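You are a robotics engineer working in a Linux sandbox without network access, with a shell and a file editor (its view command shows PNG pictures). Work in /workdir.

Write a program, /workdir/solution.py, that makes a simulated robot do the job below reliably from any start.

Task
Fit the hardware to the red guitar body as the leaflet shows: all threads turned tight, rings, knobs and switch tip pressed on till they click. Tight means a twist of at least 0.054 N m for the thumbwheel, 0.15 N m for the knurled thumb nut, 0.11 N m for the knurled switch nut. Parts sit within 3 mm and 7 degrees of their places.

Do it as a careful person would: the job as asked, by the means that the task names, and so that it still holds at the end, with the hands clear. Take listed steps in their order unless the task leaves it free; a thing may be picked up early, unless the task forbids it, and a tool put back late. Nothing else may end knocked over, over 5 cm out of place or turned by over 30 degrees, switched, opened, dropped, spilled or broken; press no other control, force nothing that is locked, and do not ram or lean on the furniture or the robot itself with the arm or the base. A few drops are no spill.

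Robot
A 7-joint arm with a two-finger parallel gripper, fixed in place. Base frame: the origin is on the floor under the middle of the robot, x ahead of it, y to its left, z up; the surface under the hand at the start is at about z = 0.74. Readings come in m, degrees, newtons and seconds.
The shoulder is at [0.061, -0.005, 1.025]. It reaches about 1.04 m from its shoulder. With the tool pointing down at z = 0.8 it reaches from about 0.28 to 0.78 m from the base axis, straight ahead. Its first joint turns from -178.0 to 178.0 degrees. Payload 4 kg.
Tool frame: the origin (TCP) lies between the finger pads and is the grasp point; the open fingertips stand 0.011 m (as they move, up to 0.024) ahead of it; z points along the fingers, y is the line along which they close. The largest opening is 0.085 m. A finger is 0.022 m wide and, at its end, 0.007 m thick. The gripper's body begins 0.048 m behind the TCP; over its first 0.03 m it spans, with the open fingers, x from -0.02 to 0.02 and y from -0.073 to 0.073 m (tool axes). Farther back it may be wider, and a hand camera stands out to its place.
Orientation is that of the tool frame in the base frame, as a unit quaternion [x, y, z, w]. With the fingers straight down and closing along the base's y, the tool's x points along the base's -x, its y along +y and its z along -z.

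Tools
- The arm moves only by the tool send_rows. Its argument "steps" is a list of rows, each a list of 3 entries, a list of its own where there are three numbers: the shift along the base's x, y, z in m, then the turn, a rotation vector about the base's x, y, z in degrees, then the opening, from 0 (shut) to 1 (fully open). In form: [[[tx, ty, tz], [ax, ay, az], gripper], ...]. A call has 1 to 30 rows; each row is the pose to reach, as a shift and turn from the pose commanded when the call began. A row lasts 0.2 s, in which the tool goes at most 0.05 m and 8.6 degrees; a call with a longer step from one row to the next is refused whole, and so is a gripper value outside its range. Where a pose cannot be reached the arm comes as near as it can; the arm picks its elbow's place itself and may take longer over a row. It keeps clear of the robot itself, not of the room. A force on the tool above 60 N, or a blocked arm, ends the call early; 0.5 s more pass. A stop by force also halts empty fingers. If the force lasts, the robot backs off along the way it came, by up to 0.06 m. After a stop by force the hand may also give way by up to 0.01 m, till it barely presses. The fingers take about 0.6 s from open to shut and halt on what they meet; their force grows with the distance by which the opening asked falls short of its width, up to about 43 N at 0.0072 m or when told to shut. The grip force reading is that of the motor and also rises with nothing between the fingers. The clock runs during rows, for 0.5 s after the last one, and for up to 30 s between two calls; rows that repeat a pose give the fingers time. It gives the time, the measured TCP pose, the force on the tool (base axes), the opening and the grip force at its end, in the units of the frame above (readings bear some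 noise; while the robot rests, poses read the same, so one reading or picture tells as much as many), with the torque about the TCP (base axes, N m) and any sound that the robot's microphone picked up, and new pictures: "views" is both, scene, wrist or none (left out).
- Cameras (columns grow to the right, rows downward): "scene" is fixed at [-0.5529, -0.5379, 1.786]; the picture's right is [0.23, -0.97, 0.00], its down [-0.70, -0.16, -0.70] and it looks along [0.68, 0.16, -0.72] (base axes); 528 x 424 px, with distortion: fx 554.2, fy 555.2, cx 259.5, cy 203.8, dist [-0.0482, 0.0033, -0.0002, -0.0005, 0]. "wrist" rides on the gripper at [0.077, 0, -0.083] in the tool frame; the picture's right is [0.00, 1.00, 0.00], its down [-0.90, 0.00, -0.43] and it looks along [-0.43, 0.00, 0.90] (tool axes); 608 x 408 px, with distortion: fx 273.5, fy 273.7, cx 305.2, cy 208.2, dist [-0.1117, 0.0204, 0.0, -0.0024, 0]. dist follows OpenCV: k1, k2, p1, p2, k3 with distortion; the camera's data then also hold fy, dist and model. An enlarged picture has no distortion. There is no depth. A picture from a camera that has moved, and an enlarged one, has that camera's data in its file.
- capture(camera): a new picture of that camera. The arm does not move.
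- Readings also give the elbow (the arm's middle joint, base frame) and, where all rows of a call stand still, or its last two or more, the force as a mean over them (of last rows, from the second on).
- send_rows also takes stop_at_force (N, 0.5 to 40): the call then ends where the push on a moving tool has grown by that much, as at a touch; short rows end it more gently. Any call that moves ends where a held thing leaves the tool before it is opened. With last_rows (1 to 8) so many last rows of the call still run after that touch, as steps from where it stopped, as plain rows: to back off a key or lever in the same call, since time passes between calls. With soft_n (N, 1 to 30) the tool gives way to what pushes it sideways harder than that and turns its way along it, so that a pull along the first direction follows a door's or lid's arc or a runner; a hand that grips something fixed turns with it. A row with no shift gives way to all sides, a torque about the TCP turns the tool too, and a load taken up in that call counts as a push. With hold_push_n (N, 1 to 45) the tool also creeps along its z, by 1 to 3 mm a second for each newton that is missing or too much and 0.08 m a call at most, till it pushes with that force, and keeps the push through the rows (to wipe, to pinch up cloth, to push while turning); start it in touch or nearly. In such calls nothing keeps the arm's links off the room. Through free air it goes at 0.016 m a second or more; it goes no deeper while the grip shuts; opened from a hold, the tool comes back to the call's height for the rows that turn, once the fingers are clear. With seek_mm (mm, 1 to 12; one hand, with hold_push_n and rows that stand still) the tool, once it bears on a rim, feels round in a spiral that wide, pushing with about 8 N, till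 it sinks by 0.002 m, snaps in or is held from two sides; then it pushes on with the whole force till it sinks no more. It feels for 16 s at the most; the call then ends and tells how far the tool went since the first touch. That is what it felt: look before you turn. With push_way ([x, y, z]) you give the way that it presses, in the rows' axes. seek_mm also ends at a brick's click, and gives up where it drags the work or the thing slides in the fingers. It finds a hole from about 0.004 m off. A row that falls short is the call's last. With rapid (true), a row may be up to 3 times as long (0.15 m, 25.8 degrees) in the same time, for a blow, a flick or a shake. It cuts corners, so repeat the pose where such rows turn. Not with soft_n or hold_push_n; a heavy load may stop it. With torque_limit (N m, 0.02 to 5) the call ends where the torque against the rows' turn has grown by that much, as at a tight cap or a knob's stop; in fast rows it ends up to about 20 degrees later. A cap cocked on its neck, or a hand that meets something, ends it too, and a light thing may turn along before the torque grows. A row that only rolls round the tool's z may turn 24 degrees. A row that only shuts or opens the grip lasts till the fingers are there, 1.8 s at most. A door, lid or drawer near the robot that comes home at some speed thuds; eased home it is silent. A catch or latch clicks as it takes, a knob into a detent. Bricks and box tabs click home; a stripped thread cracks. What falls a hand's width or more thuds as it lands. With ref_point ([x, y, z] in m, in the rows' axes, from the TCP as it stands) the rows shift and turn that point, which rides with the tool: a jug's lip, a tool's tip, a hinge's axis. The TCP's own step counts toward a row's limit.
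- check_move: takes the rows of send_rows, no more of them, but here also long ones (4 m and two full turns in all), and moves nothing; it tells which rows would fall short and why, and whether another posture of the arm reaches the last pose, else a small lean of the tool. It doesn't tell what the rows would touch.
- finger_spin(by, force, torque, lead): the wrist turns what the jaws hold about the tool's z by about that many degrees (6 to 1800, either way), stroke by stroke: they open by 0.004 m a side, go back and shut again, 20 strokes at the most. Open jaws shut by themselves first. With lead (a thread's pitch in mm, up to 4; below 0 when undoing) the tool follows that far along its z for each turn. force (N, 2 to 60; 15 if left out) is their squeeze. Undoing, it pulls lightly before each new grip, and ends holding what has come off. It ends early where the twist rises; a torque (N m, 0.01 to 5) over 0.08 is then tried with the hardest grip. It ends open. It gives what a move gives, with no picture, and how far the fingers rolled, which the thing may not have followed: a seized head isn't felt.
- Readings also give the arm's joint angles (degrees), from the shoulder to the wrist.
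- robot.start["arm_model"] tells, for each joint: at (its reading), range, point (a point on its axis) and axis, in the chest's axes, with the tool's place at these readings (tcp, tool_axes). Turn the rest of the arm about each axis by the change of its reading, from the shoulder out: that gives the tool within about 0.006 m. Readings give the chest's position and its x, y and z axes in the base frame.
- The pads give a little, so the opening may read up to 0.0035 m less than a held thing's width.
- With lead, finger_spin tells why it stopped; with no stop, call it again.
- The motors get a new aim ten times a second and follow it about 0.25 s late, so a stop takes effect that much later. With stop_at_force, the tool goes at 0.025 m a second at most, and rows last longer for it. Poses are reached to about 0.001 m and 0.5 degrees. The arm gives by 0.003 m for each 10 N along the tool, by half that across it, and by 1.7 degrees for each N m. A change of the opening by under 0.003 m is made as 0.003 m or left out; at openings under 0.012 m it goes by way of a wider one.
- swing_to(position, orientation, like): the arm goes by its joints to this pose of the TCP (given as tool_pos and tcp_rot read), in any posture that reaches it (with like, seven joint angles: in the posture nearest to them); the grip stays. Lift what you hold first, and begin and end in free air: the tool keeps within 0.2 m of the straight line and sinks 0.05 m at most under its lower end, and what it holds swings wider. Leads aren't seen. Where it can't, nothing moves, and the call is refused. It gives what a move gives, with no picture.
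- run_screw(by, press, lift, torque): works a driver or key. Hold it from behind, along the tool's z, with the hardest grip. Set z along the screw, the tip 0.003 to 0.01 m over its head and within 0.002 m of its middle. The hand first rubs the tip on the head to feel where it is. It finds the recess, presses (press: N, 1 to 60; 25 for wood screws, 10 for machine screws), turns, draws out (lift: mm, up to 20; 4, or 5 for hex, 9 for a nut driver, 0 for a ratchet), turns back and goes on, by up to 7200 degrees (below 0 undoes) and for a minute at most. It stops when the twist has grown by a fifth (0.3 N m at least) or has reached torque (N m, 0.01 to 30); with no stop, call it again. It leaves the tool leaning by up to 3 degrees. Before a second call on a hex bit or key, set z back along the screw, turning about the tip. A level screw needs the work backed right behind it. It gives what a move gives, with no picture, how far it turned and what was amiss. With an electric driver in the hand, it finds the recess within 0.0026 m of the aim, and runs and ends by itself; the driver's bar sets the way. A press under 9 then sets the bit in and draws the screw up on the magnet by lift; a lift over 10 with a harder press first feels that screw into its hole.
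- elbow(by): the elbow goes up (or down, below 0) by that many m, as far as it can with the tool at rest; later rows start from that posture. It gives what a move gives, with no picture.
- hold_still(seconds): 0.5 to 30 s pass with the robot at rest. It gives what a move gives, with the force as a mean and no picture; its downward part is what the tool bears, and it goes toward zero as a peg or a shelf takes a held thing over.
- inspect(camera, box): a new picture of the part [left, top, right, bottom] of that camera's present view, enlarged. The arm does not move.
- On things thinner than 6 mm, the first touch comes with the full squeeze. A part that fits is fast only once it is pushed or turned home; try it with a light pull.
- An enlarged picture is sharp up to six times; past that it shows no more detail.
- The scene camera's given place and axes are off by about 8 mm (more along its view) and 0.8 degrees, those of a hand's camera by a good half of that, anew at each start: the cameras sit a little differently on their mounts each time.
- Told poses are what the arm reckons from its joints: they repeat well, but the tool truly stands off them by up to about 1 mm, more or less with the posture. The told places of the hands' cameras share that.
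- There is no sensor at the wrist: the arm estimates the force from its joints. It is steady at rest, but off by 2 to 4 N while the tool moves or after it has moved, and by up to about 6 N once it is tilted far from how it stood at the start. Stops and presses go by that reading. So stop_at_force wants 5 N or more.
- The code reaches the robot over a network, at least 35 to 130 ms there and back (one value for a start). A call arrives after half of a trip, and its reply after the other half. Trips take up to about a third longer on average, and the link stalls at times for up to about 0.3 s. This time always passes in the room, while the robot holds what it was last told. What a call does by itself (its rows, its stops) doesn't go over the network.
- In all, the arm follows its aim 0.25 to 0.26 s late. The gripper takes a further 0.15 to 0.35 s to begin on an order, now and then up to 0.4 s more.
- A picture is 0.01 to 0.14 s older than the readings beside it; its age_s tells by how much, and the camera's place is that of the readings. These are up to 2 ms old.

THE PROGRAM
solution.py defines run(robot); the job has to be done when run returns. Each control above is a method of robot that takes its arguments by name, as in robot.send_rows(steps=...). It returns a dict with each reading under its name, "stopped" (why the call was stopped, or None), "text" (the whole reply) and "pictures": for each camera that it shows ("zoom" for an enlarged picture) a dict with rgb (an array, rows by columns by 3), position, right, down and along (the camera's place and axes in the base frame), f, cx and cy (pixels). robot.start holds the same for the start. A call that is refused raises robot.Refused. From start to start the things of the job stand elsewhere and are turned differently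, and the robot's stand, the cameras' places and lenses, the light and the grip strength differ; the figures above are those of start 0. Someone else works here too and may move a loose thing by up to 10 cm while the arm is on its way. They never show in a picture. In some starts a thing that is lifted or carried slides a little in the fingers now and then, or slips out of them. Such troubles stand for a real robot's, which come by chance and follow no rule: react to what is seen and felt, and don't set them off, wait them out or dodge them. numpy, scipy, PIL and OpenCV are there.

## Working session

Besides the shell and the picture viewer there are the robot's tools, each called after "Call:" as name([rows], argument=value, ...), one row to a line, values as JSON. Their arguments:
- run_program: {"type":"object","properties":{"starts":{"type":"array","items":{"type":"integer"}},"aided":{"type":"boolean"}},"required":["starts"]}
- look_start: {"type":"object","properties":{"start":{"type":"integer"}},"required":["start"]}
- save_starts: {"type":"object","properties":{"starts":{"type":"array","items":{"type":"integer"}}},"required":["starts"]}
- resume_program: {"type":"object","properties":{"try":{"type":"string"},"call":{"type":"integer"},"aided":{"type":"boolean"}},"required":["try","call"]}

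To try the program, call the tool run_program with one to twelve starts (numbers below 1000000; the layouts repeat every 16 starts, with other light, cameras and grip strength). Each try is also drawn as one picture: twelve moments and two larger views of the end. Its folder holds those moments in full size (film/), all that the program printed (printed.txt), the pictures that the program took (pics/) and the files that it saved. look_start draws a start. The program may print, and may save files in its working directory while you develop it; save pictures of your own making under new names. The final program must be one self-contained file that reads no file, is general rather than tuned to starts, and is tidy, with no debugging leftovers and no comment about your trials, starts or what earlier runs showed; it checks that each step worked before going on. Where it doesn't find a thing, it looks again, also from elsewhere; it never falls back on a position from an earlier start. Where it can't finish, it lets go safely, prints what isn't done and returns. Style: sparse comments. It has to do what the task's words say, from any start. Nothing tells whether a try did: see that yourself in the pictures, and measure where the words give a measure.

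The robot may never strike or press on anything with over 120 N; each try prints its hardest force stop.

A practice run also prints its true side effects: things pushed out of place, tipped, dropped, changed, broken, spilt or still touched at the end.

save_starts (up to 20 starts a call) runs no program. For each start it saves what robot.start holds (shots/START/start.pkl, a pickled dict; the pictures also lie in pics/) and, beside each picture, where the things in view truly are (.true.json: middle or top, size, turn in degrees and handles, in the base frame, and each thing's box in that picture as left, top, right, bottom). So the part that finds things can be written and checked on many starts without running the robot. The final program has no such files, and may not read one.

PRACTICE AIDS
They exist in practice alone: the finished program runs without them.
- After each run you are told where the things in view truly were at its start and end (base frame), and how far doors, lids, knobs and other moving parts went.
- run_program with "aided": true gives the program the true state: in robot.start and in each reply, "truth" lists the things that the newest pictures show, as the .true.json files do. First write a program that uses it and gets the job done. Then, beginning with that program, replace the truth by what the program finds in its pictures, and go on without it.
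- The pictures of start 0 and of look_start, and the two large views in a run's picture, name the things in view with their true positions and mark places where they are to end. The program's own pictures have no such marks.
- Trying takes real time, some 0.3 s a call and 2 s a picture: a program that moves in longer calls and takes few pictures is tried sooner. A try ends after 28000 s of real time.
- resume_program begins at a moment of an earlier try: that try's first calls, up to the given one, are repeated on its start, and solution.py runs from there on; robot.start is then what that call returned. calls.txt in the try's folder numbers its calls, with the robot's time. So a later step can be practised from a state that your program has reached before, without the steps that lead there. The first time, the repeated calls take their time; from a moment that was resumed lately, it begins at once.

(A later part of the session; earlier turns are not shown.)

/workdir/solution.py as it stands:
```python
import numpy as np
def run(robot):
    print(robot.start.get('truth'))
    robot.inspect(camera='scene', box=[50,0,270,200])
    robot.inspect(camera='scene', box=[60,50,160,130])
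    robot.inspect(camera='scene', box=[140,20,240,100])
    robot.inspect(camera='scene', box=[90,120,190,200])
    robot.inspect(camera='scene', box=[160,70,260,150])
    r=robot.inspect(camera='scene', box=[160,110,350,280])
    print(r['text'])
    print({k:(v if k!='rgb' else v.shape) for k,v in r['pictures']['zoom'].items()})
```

View /workdir/v/a.png

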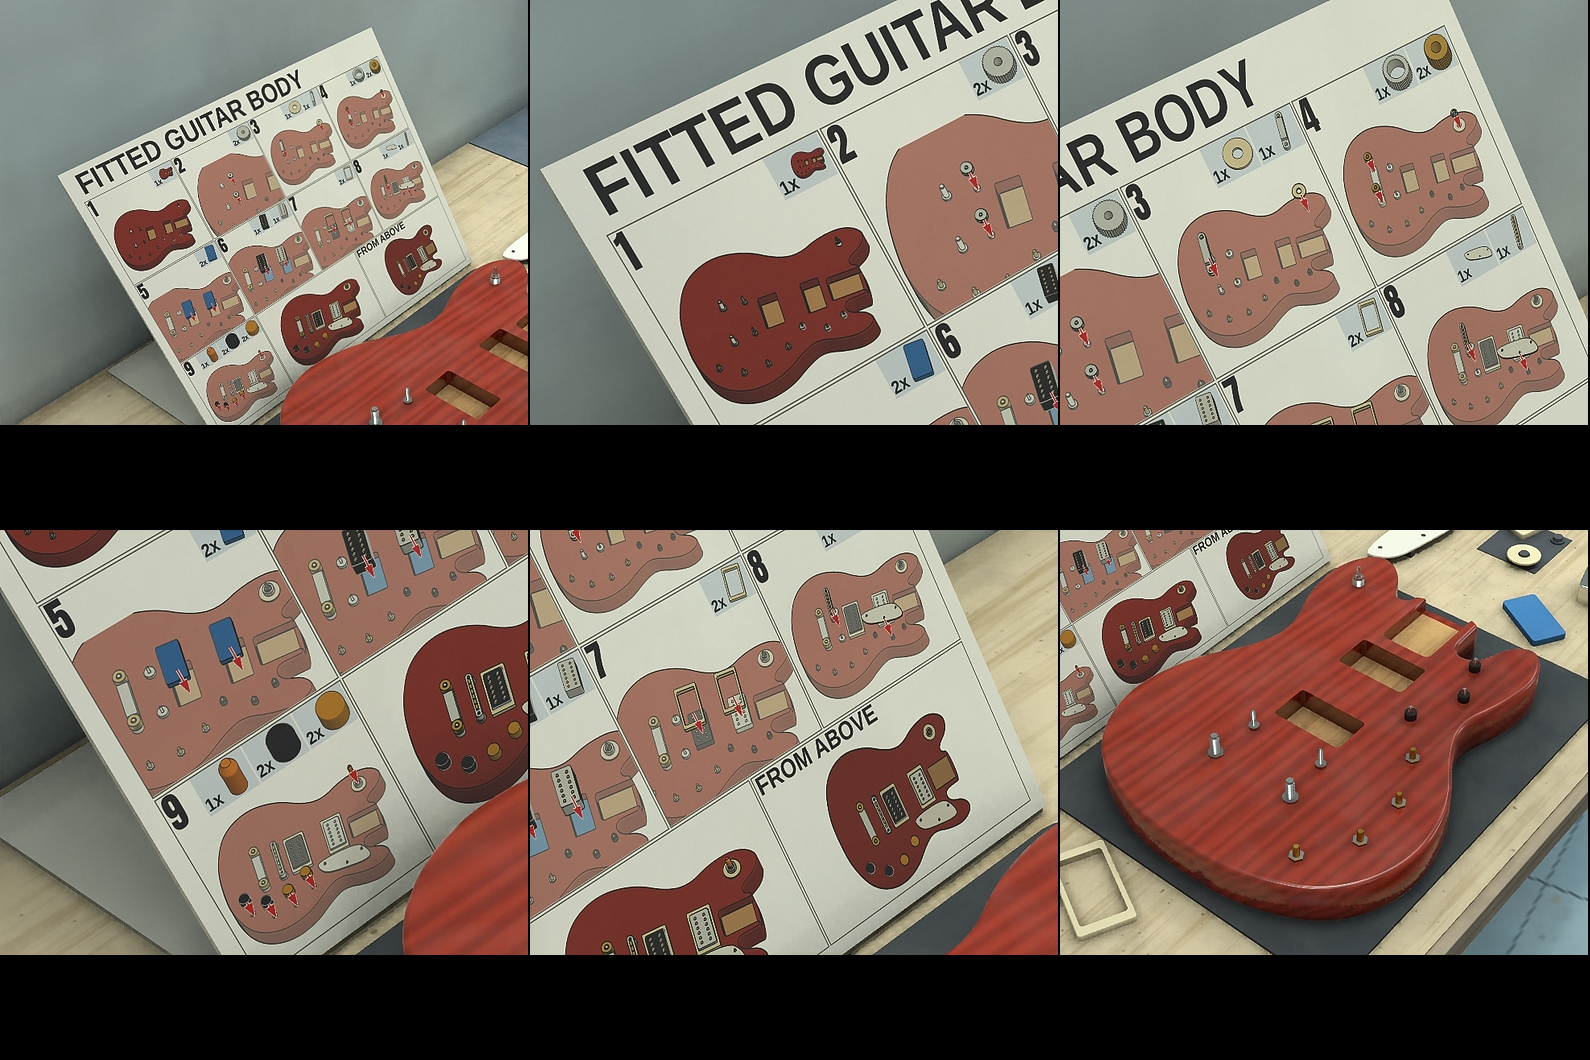

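```bash
cd /workdir; mkdir -p dev; cat > dev/lib0.py <<'E'
import numpy as np, cv2, pickle
from scipy.spatial.transform import Rotation as Rot

def down(yaw, tilt=0):
    # tool x (camera side) points along yaw; tilt leans the fingers toward the camera side
    c, s = np.cos(np.radians(yaw)), np.sin(np.radians(yaw))
    R = np.array([[c, s, 0], [s, -c, 0], [0, 0, -1.]])
    return R @ Rot.from_euler('y', tilt, degrees=True).as_matrix()

class Arm:
    def __init__(s, robot):
        s.r = robot; s.last = robot.start; s.grip = 1.0; s.log = []
    @property
    def p(s): return np.array(s.last['tool_pos'])
    @property
    def R(s): return Rot.from_quat(s.last['tcp_rot']).as_matrix()
    def go(s, p=None, R=None, grip=None, step=0.04, hold=0, **k):
        p = s.p if p is None else np.array(p); R = s.R if R is None else R
        if grip is not None: s.grip = grip
        d = p - s.p; w = Rot.from_matrix(R @ s.R.T).as_rotvec(degrees=True)
        n = int(max(1, np.ceil(np.linalg.norm(d) / step), np.ceil(np.linalg.norm(w) / 8)))
        rows = [[list(map(float, d * i / n)), list(map(float, w * i / n)), float(s.grip)] for i in range(1, n + 1)]
        rows += [rows[-1]] * hold
        s.last = s.r.send_rows(steps=rows, **k)
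        return s.last
    def swing(s, p, R, like=None):
        k = {} if like is None else dict(like=like)
        s.last = s.r.swing_to(position=list(map(float, p)), orientation=list(map(float, Rot.from_matrix(R).as_quat())), **k)
        return s.last
    def keep(s, r, tag):
        for c, pic in r['pictures'].items():
            s.log.append(dict(tag=tag, cam=c, pic=pic, p=s.p, R=s.R, q=s.last['joint angles']))
    def cap(s, tag=''):
        r = s.r.capture(camera='wrist'); s.keep(r, tag); s.pic = r['pictures']['wrist']; return s.pic
    def zoom(s, P, k=6, tag=''):
        c = s.r.start['pictures']['wrist']; R = s.R
        x = R.T @ (np.array(P) - s.p) - [0.077, 0, -0.083]
        a = np.array([[0, 1, 0], [-.9026, 0, -.4305], [-.4305, 0, .9026]]) @ x
        r2 = (a[0] ** 2 + a[1] ** 2) / a[2] ** 2; g = 1 + c['dist'][0] * r2 + c['dist'][1] * r2 * r2
        u, v = c['cx'] + c['f'] * g * a[0] / a[2], c['cy'] + c['f'] * g * a[1] / a[2]
        w, h = 304 / k, 204 / k
        r = s.r.inspect(camera='wrist', box=[int(max(0,u - w)), int(max(0,v - h)), int(min(608,u + w)), int(min(408,v + h))]); s.keep(r, tag)
        return r['pictures']['zoom']
    def save(s):
        pickle.dump(s.log, open('log.pkl', 'wb'))
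E
cat > dev/e1.py <<'E'
def run(robot):
    a=Arm(robot)
    r=a.swing([0.5,0,1.0],down(0),like=[0,25,0,80,0,75,0]); print(r['text'])
    r=a.go([0.5,0,1.0],down(0,25.5),hold=1); print(r['text'])
    a.cap('top')
    a.zoom([0.58,0,0.785],1.5,'top')
    a.zoom([0.58,0.08,0.785],3,'top')
    a.zoom([0.58,-0.08,0.785],3,'top')
    r=a.go([0.58,0,1.05],down(0,60),hold=1); print(r['text'])
    a.cap('leaf')
    for y in (0.12,0,-0.12):
        for x,z in ((0.88,0.95),(0.81,0.82)):
            a.zoom([x,y,z],2.5,'leaf')
    a.save()
E
cat dev/lib0.py dev/e1.py > solution.py
```

```text
(no output)
```

Call:
run_program(starts=[1], aided=true)

```text
start 1: the program ran to its end; ended at 13 s after 14 calls; force stops 0; side effects: none; picture: runs/004_start1/film.png
truly, at the start (base frame, m): pickup pad middle [0.525, -0.259, 0.744], turned -121.0 degrees; silver pickup middle [0.48, -0.343, 0.751], turned -74.0 degrees; pickup pad middle [0.432, 0.246, 0.744], turned -103.0 degrees; black pickup middle [0.439, 0.342, 0.751], turned -87.0 degrees; guitar bridge middle [0.781, 0.284, 0.747], turned -38.0 degrees; tailpiece middle [0.702, 0.321, 0.747], turned -179.0 degrees; switch washer middle [0.589, -0.342, 0.749], turned -90.0 degrees; pickguard middle [0.703, -0.298, 0.749], turned -90.0 degrees; pickup ring middle [0.646, -0.407, 0.745], turned 76.0 degrees; pickup ring middle [0.62, 0.258, 0.743], turned -116.0 degrees; thumbwheel middle [0.529, 0.33, 0.751], turned -90.0 degrees; knurled thumb nut middle [0.635, 0.355, 0.745], turned -35.0 degrees; thumbwheel middle [0.529, 0.38, 0.751], turned -90.0 degrees; knurled thumb nut middle [0.383, 0.191, 0.745], turned 98.0 degrees; gold knob middle [0.405, -0.421, 0.747], turned -155.0 degrees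; gold knob middle [0.803, 0.371, 0.747], turned 88.0 degrees
truly, at the end (base frame, m): pickup pad middle [0.525, -0.259, 0.744], turned -121.0 degrees; silver pickup middle [0.48, -0.343, 0.751], turned -74.0 degrees; pickup pad middle [0.432, 0.246, 0.744], turned -103.0 degrees; black pickup middle [0.439, 0.342, 0.751], turned -87.0 degrees; guitar bridge middle [0.781, 0.284, 0.747], turned -38.0 degrees; tailpiece middle [0.702, 0.321, 0.747], turned -179.0 degrees; switch washer middle [0.589, -0.342, 0.749], turned -90.0 degrees; pickguard middle [0.703, -0.298, 0.749], turned -90.0 degrees; pickup ring middle [0.646, -0.407, 0.745], turned 76.0 degrees; pickup ring middle [0.62, 0.258, 0.743], turned -116.0 degrees; thumbwheel middle [0.529, 0.33, 0.751], turned -90.0 degrees; knurled thumb nut middle [0.635, 0.355, 0.745], turned -35.0 degrees; thumbwheel middle [0.529, 0.38, 0.751], turned -90.0 degrees; knurled thumb nut middle [0.383, 0.191, 0.745], turned 98.0 degrees; gold knob middle [0.405, -0.421, 0.747], turned -155.0 degrees; gold knob middle [0.803, 0.371, 0.747], turned 88.0 degrees
clock: 8.1
tool_pos: [0.5003, 0.0002, 1.0003]
tcp_rot: [1.0, -0.001, -0.001, 0.001]
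wrist_force: [-0.6, 1.1, -0.2]
torque: [-0.3, -0.13, -0.01]
grip_width: 0.0853
grip_force: 0.1
joint angles: [-3.9, 20.6, -5.5, 89.9, 2.2, 69.7, -2.1]
elbow: [0.2071, -0.0151, 1.4191]
chest position: [0.0001, -0.0, 1.0248]
chest axes: [[1.0, 0.0, 0.0], [0.0, 1.0, 0.0], [0.0, 0.0, 1.0]]
clock: 9.7
tool_pos: [0.4995, -0.0005, 0.9992]
tcp_rot: [0.975, 0.001, 0.223, 0.0]
wrist_force: [-1.4, 2.1, 0.9]
torque: [-0.31, 0.07, -0.1]
grip_width: 0.0853
grip_force: 0.0
joint angles: [-6.1, 5.3, -6.2, 116.6, 0.9, 32.3, -0.4]
elbow: [0.0982, -0.009, 1.4442]
joints allow a turn about the tool's z of: [180.0, -240.0]
chest position: [0.0001, -0.0, 1.0248]
chest axes: [[1.0, 0.0, 0.0], [0.0, 1.0, 0.0], [0.0, 0.0, 1.0]]
clock: 12.0
tool_pos: [0.5802, 0.0001, 1.0507]
tcp_rot: [0.867, 0.002, 0.498, 0.001]
wrist_force: [-1.4, 1.4, 1.2]
torque: [-0.37, 0.26, -0.23]
grip_width: 0.0853
grip_force: 0.1
joint angles: [-4.6, 6.4, -4.7, 132.4, -0.7, -18.4, 1.4]
elbow: [0.1059, -0.0091, 1.443]
joints allow a turn about the tool's z of: [280.0, -280.0]
chest position: [0.0001, -0.0, 1.0248]
chest axes: [[1.0, 0.0, 0.0], [0.0, 1.0, 0.0], [0.0, 0.0, 1.0]]
```

```bash
cd /workdir; cat > dev/tile.py <<'E'
import sys,cv2,numpy as np,glob,os
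# usage: tile.py out cols scale files...
out,cols,sc=sys.argv[1],int(sys.argv[2]),float(sys.argv[3]); fs=sys.argv[4:]
ims=[]
for f in fs:
    i=cv2.imread(f); i=cv2.resize(i,None,fx=sc,fy=sc,interpolation=cv2.INTER_AREA if sc<1 else cv2.INTER_CUBIC)
    cv2.putText(i,os.path.basename(f)[:-4],(3,14),0,0.45,(255,0,255),1); ims.append(i)
H=max(i.shape[0] for i in ims);W=max(i.shape[1] for i in ims)
rows=(len(ims)+cols-1)//cols
o=np.zeros((H*rows,W*cols,3),np.uint8)
for k,i in enumerate(ims): o[k//cols*H:k//cols*H+i.shape[0],k%cols*W:k%cols*W+i.shape[1]]=i
cv2.imwrite(out,o)
E
ls runs/004_start1 runs/004_start1/pics | tr '\n' ' '; cd runs/004_start1/pics; python3 ../../../dev/tile.py /workdir/v/a.png 2 1 00[1-4]*.png;  python3 ../../../dev/tile.py /workdir/v/b.png 3 1 006*.png 008*.png 010*.png 007*.png 009*.png 011*.png
```

```text
runs/004_start1: calls.txt film film.png log.pkl pics printed.txt solution.py  runs/004_start1/pics: 000_scene.json 000_scene.png 000_wrist.json 000_wrist.png 004_wrist.json 004_wrist.png 005_zoom.json 005_zoom.png 006_zoom.json 006_zoom.png 007_zoom.json 007_zoom.png 009_wrist.json 009_wrist.png 010_zoom.json 010_zoom.png 011_zoom.json 011_zoom.png 012_zoom.json 012_zoom.png 013_zoom.json 013_zoom.png 014_zoom.json 014_zoom.png 015_zoom.json 015_zoom.png [ WARN:0@0.016] global loadsave.cpp:275 findDecoder imread_('008*.png'): can't open/read file: check file path/integrity
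Traceback (most recent call last):
  File "/workdir/runs/004_start1/pics/../../../dev/tile.py", line 6, in <module>
    i=cv2.imread(f); i=cv2.resize(i,None,fx=sc,fy=sc,interpolation=cv2.INTER_AREA if sc<1 else cv2.INTER_CUBIC)
                       ~~~~~~~~~~^^^^^^^^^^^^^^^^^^^^^^^^^^^^^^^^^^^^^^^^^^^^^^^^^^^^^^^^^^^^^^^^^^^^^^^^^^^^^^
cv2.error: OpenCV(4.12.0) /io/opencv/modules/imgproc/src/resize.cpp:4208: error: (-215:Assertion failed) !ssize.empty() in function 'resize'
```

View /workdir/v/a.png

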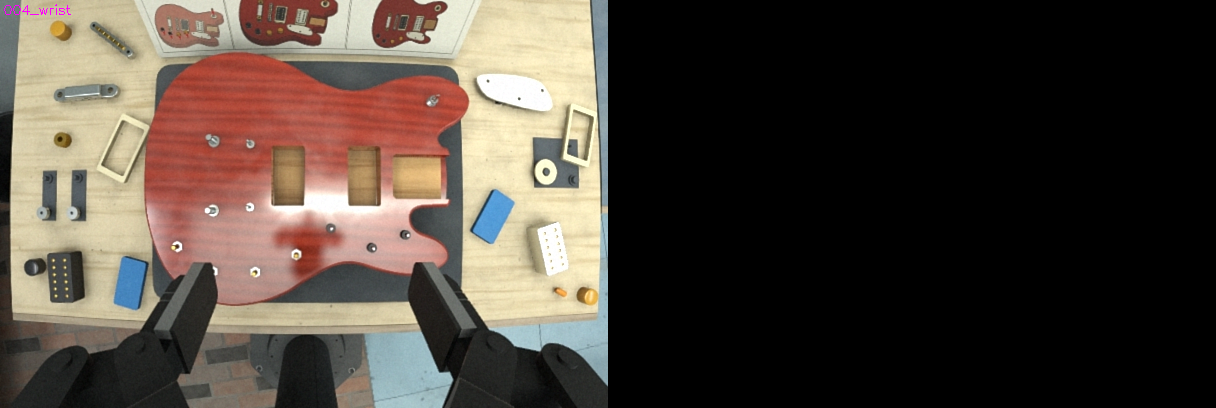

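View /workdir/v/b.png

```text
The path /workdir/v/b.png does not exist. Please provide a valid path.
```

```bash
cd /workdir/runs/004_start1/pics; python3 ../../../dev/tile.py /workdir/v/a.png 3 1 00[5-7]*.png;  python3 ../../../dev/tile.py /workdir/v/b.png 3 1 010*.png 012*.png 014*.png 011*.png 013*.png 015*.png
```

```text
(no output)
```

View /workdir/v/a.png

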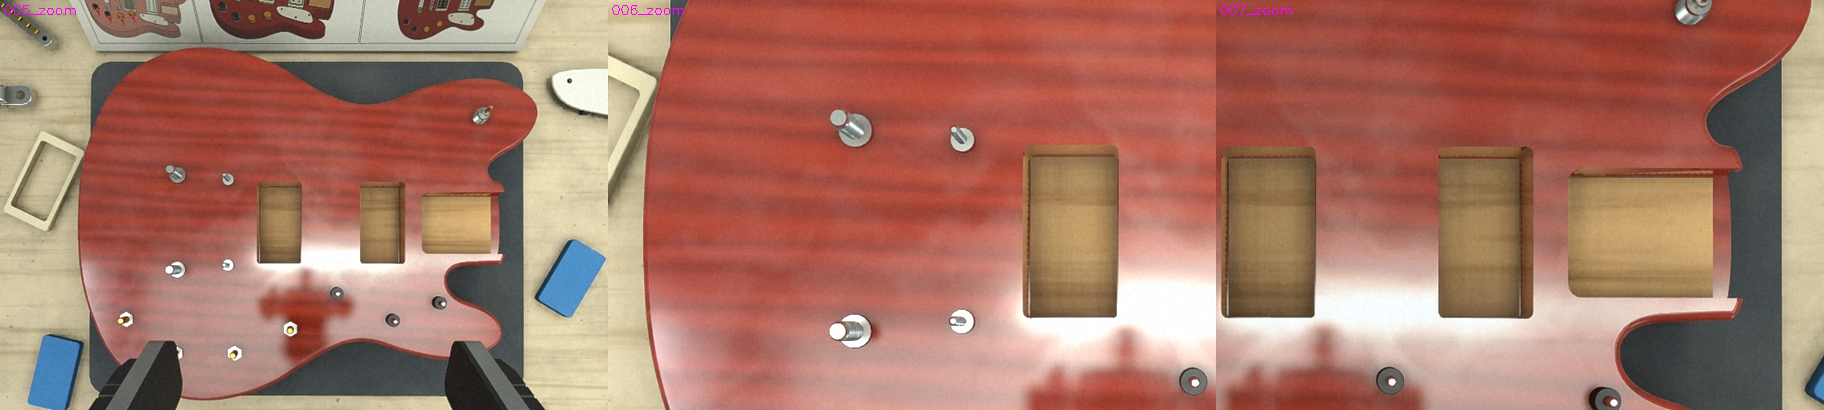

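View /workdir/v/b.png

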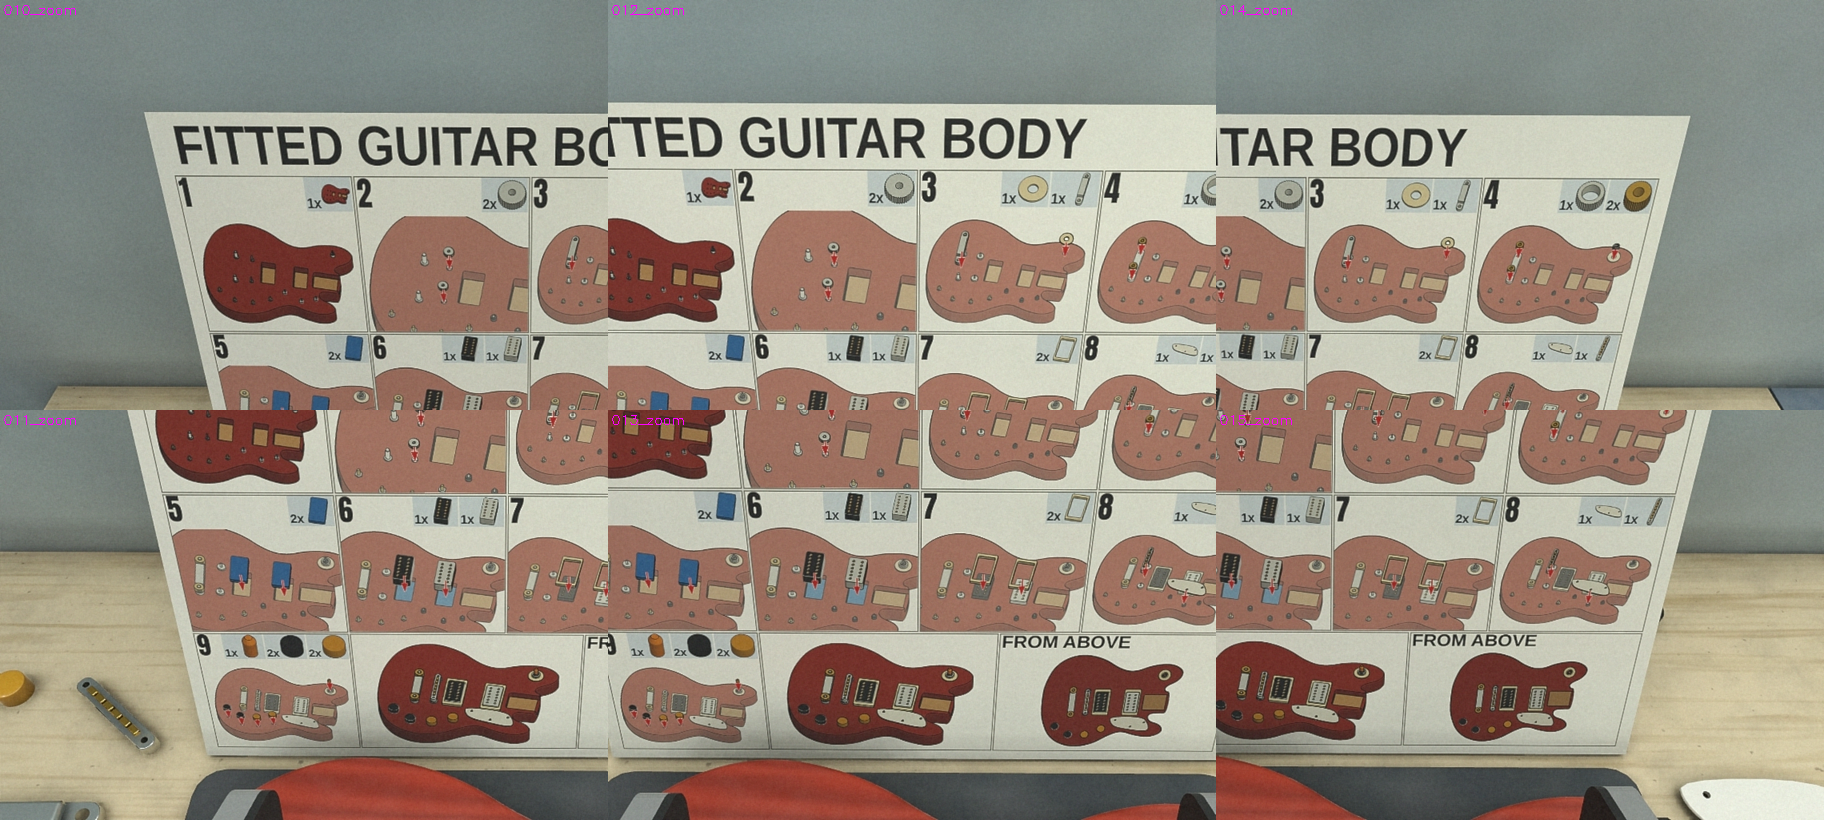

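```bash
cd /workdir; cat > dev/geo.py <<'E'
import numpy as np, cv2, json, pickle
def load(f):
    d=json.load(open(f.replace('.png','.json'))); d['rgb']=cv2.imread(f)[:,:,::-1].copy(); return d
def ray(p,uv):
    uv=np.atleast_2d(np.array(uv,float))
    K=np.array([[p['f'],0,p['cx']],[0,p.get('fy',p['f']),p['cy']],[0,0,1]])
    n=cv2.undistortPoints(uv[:,None],K,np.array(p.get('dist',[0]*5),float))[:,0]
    return n[:,:1]*np.array(p['right'])+n[:,1:]*np.array(p['down'])+np.array(p['along'])
def plane(p,uv,z):
    d=ray(p,uv);o=np.array(p['position']);return o+d*((z-o[2])/d[:,2:])
E
python3 -c "
import sys;sys.path.insert(0,'dev')
from geo import *
np.set_printoptions(precision=4,suppress=True)
p=load('runs/004_start1/pics/004_wrist.png')
print(plane(p,[[213,141],[212,210],[250,144],[250,207],[288,176],[364,176],[431,102],[177,246],[213,272],[255,272],[296,255],[330,228],[371,247],[405,234]],0.787))
print(plane(p,[[35,267],[560,291],[587,296],[61,31]],0.747))
p=load('shots/1/pics/000_scene.png')
print(plane(p,[[380,175]],0.745))
"

```

```text
[[ 0.6138  0.1096  0.787 ]
 [ 0.5316  0.1098  0.787 ]
 [ 0.6097  0.0651  0.787 ]
 [ 0.5352  0.0644  0.787 ]
 [ 0.5716  0.0199  0.787 ]
 [ 0.5721 -0.0695  0.787 ]
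 [ 0.6642 -0.1543  0.787 ]
 [ 0.4884  0.1529  0.787 ]
 [ 0.458   0.1089  0.787 ]
 [ 0.4588  0.0586  0.787 ]
 [ 0.4792  0.0103  0.787 ]
 [ 0.5109 -0.0294  0.787 ]
 [ 0.4884 -0.078   0.787 ]
 [ 0.5036 -0.1191  0.787 ]]
[[ 0.4472  0.3943  0.747 ]
 [ 0.413  -0.3775  0.747 ]
 [ 0.403  -0.4265  0.747 ]
 [ 0.7992  0.3655  0.747 ]]
[[ 0.3858 -0.2274  0.745 ]]
```

```bash
cd /workdir; cat > dev/e2.py <<'E'
def look(a,P,yaw,tilt,dist,k,tag):
    R=down(yaw,tilt); al=R@np.array([-.4305,0,.9026])
    p=np.array(P)-al*dist-R@np.array([.077,0,-.083])
    a.go(p,R,hold=1); a.zoom(P,k,tag); print(tag,a.p,a.last['joint angles'])
def run(robot):
    a=Arm(robot)
    r=a.swing([0.5,0,1.0],down(0),like=[0,25,0,80,0,75,0])
    L=[('stud',[.5316,.1098,.80],6),('post',[.5352,.0644,.795],6),('cav',[.5716,.02,.78],3.5),('pot',[.4588,.0586,.795],6),('peg',[.4884,-.078,.795],6),('switch',[.662,-.154,.80],6),
       ('guard',[.703,-.298,.748],2.5),('washer',[.6,-.36,.748],2.5),('silver',[.48,-.343,.75],3.5),('tip',[.409,-.40,.745],4),('snut',[.386,-.227,.745],6),
       ('tnut',[.383,.191,.745],6),('pad',[.432,.246,.745],3.5),('black',[.443,.36,.75],3),('wheel',[.545,.355,.748],3.5),('ring',[.62,.258,.745],3),('tail',[.702,.321,.747],3),('bridge',[.781,.284,.747],3)]
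    for n,P,k in L:
        look(a,P,0,0 if n not in('switch','guard','bridge') else 10,.2,k,n)
    for n,P,k in L[::-1]:
        if n in ('switch',): look(a,P,-90,-30,.24,k,n)
        elif n in ('guard','bridge','tail','ring'): look(a,P,-60 if P[1]<0 else 60,-25,.24,k,n)
        else: look(a,P,0,-30,.24,k,n)
    a.save()
E
cat dev/lib0.py dev/e2.py > solution.py
```

```text
(no output)
```

Call:
run_program(starts=[1], aided=true)

```text
start 1: the program crashed; ended at 63 s after 61 calls; force stops 0; side effects: none; picture: runs/005_start1/film.png
truly, at the start (base frame, m): pickup pad middle [0.525, -0.259, 0.744], turned -121.0 degrees; silver pickup middle [0.48, -0.343, 0.751], turned -74.0 degrees; pickup pad middle [0.432, 0.246, 0.744], turned -103.0 degrees; black pickup middle [0.439, 0.342, 0.751], turned -87.0 degrees; guitar bridge middle [0.781, 0.284, 0.747], turned -38.0 degrees; tailpiece middle [0.702, 0.321, 0.747], turned -179.0 degrees; switch washer middle [0.589, -0.342, 0.749], turned -90.0 degrees; pickguard middle [0.703, -0.298, 0.749], turned -90.0 degrees; pickup ring middle [0.646, -0.407, 0.745], turned 76.0 degrees; pickup ring middle [0.62, 0.258, 0.743], turned -116.0 degrees; thumbwheel middle [0.529, 0.33, 0.751], turned -90.0 degrees; knurled thumb nut middle [0.635, 0.355, 0.745], turned -35.0 degrees; thumbwheel middle [0.529, 0.38, 0.751], turned -90.0 degrees; knurled thumb nut middle [0.383, 0.191, 0.745], turned 98.0 degrees; gold knob middle [0.405, -0.421, 0.747], turned -155.0 degrees; gold knob middle [0.803, 0.371, 0.747], turned 88.0 degrees
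truly, at the end (base frame, m): pickup pad middle [0.525, -0.259, 0.744], turned -121.0 degrees; silver pickup middle [0.48, -0.343, 0.751], turned -74.0 degrees; pickup pad middle [0.432, 0.246, 0.744], turned -103.0 degrees; black pickup middle [0.439, 0.342, 0.751], turned -87.0 degrees; guitar bridge middle [0.781, 0.284, 0.747], turned -38.0 degrees; tailpiece middle [0.702, 0.321, 0.747], turned -179.0 degrees; switch washer middle [0.589, -0.342, 0.749], turned -90.0 degrees; pickguard middle [0.703, -0.298, 0.749], turned -90.0 degrees; pickup ring middle [0.646, -0.407, 0.745], turned 76.0 degrees; pickup ring middle [0.62, 0.258, 0.743], turned -116.0 degrees; thumbwheel middle [0.529, 0.33, 0.751], turned -90.0 degrees; knurled thumb nut middle [0.635, 0.355, 0.745], turned -35.0 degrees; thumbwheel middle [0.529, 0.38, 0.751], turned -90.0 degrees; knurled thumb nut middle [0.383, 0.191, 0.745], turned 98.0 degrees; gold knob middle [0.405, -0.421, 0.747], turned -155.0 degrees; gold knob middle [0.803, 0.371, 0.747], turned 88.0 degrees
.2]
tip [ 0.4182 -0.4003  0.8428] [-51.8, 42.4, -6.0, 83.6, 5.0, 54.2, 44.6]
snut [ 0.3951 -0.2269  0.8422] [-38.7, 29.2, -6.1, 111.1, 4.7, 40.0, 29.8]
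tnut [0.3918 0.1913 0.8419] [23.9, 27.4, -7.9, 115.0, 5.9, 38.0, -35.5]
pad [0.4415 0.2459 0.8431] [27.6, 33.9, -7.4, 101.4, 5.8, 45.1, -37.8]
black [0.4526 0.3598 0.8474] [38.5, 41.6, -6.5, 84.3, 5.3, 54.3, -46.5]
wheel [0.5536 0.3544 0.8452] [32.7, 50.9, -6.0, 65.1, 5.1, 64.3, -38.7]
ring [0.6293 0.2578 0.8431] [21.6, 53.4, -6.0, 60.1, 5.1, 66.8, -27.2]
tail [0.7098 0.3208 0.8443] [26.0, 78.7, -4.3, 3.1, 4.1, 98.1, -26.2]
bridge [0.7741 0.2845 0.8447] [23.4, 75.5, 0.8, 10.9, 3.4, 84.8, -23.6]
bridge [0.7747 0.2863 0.8457] [23.5, 78.7, 0.9, 3.3, 3.3, 89.5, -21.6]
tail [0.7728 0.2869 0.8443] [23.5, 78.8, 1.4, 3.2, 2.8, 89.8, -20.8]
ring [0.7649 0.2881 0.8453] [23.9, 78.5, 3.2, 3.6, 0.9, 91.0, -18.0]
wheel [0.7603 0.2894 0.8449] [24.0, 78.9, 4.1, 2.5, -0.3, 92.3, -18.1]
black [0.5321 0.3599 0.8529] [33.6, 76.4, 33.3, 15.3, -46.0, 117.6, -28.7]
pad [0.5217 0.2459 0.8472] [31.5, 62.8, 28.2, 50.2, -31.3, 101.7, -8.9]
tnut [0.4726 0.1913 0.8482] [32.7, 54.1, 29.1, 70.8, -27.1, 91.4, -0.8]
snut [ 0.4759 -0.2268  0.847 ] [-5.6, 57.5, 35.8, 66.5, -13.3, 89.0, 37.2]
tip [ 0.4985 -0.4006  0.8472] [-28.6, 74.2, 33.9, 22.5, -12.2, 109.4, 43.8]
silver [ 0.5317 -0.3723  0.8501] [-29.6, 79.2, 18.8, 7.8, -0.8, 118.1, 37.0]
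washer [ 0.5324 -0.3719  0.85  ] [-29.7, 79.5, 18.8, 7.0, -0.8, 118.6, 36.9]
Traceback (most recent call last):
  File "solution.py", line 60, in run
    elif n in ('guard','bridge','tail','ring'): look(a,P,-60 if P[1]<0 else 60,-25,.24,k,n)
                                                ~~~~^^^^^^^^^^^^^^^^^^^^^^^^^^^^^^^^^^^^^^^
  File "solution.py", line 49, in look
    a.go(p,R,hold=1); a.zoom(P,k,tag); print(tag,a.p,a.last['joint angles'])
                      ~~~~~~^^^^^^^^^
  File "solution.py", line 42, in zoom
    r = s.r.inspect(camera='wrist', box=[int(max(0,u - w)), int(max(0,v - h)), int(min(608,u + w)), int(min(408,v + h))]); s.keep(r, tag)
Refused: -12156 is not a number from 0 to 608
```

```bash
cd /workdir/runs/005_start1/pics; F=($(ls *zoom.png)); echo ${#F[@]}; python3 ../../../dev/tile.py /workdir/v/a.png 3 1 ${F[@]:0:9};  python3 ../../../dev/tile.py /workdir/v/b.png 3 1 ${F[@]:9:9};python3 ../../../dev/tile.py /workdir/v/c.png 3 1 ${F[@]:22:6}
```

```text
29
```

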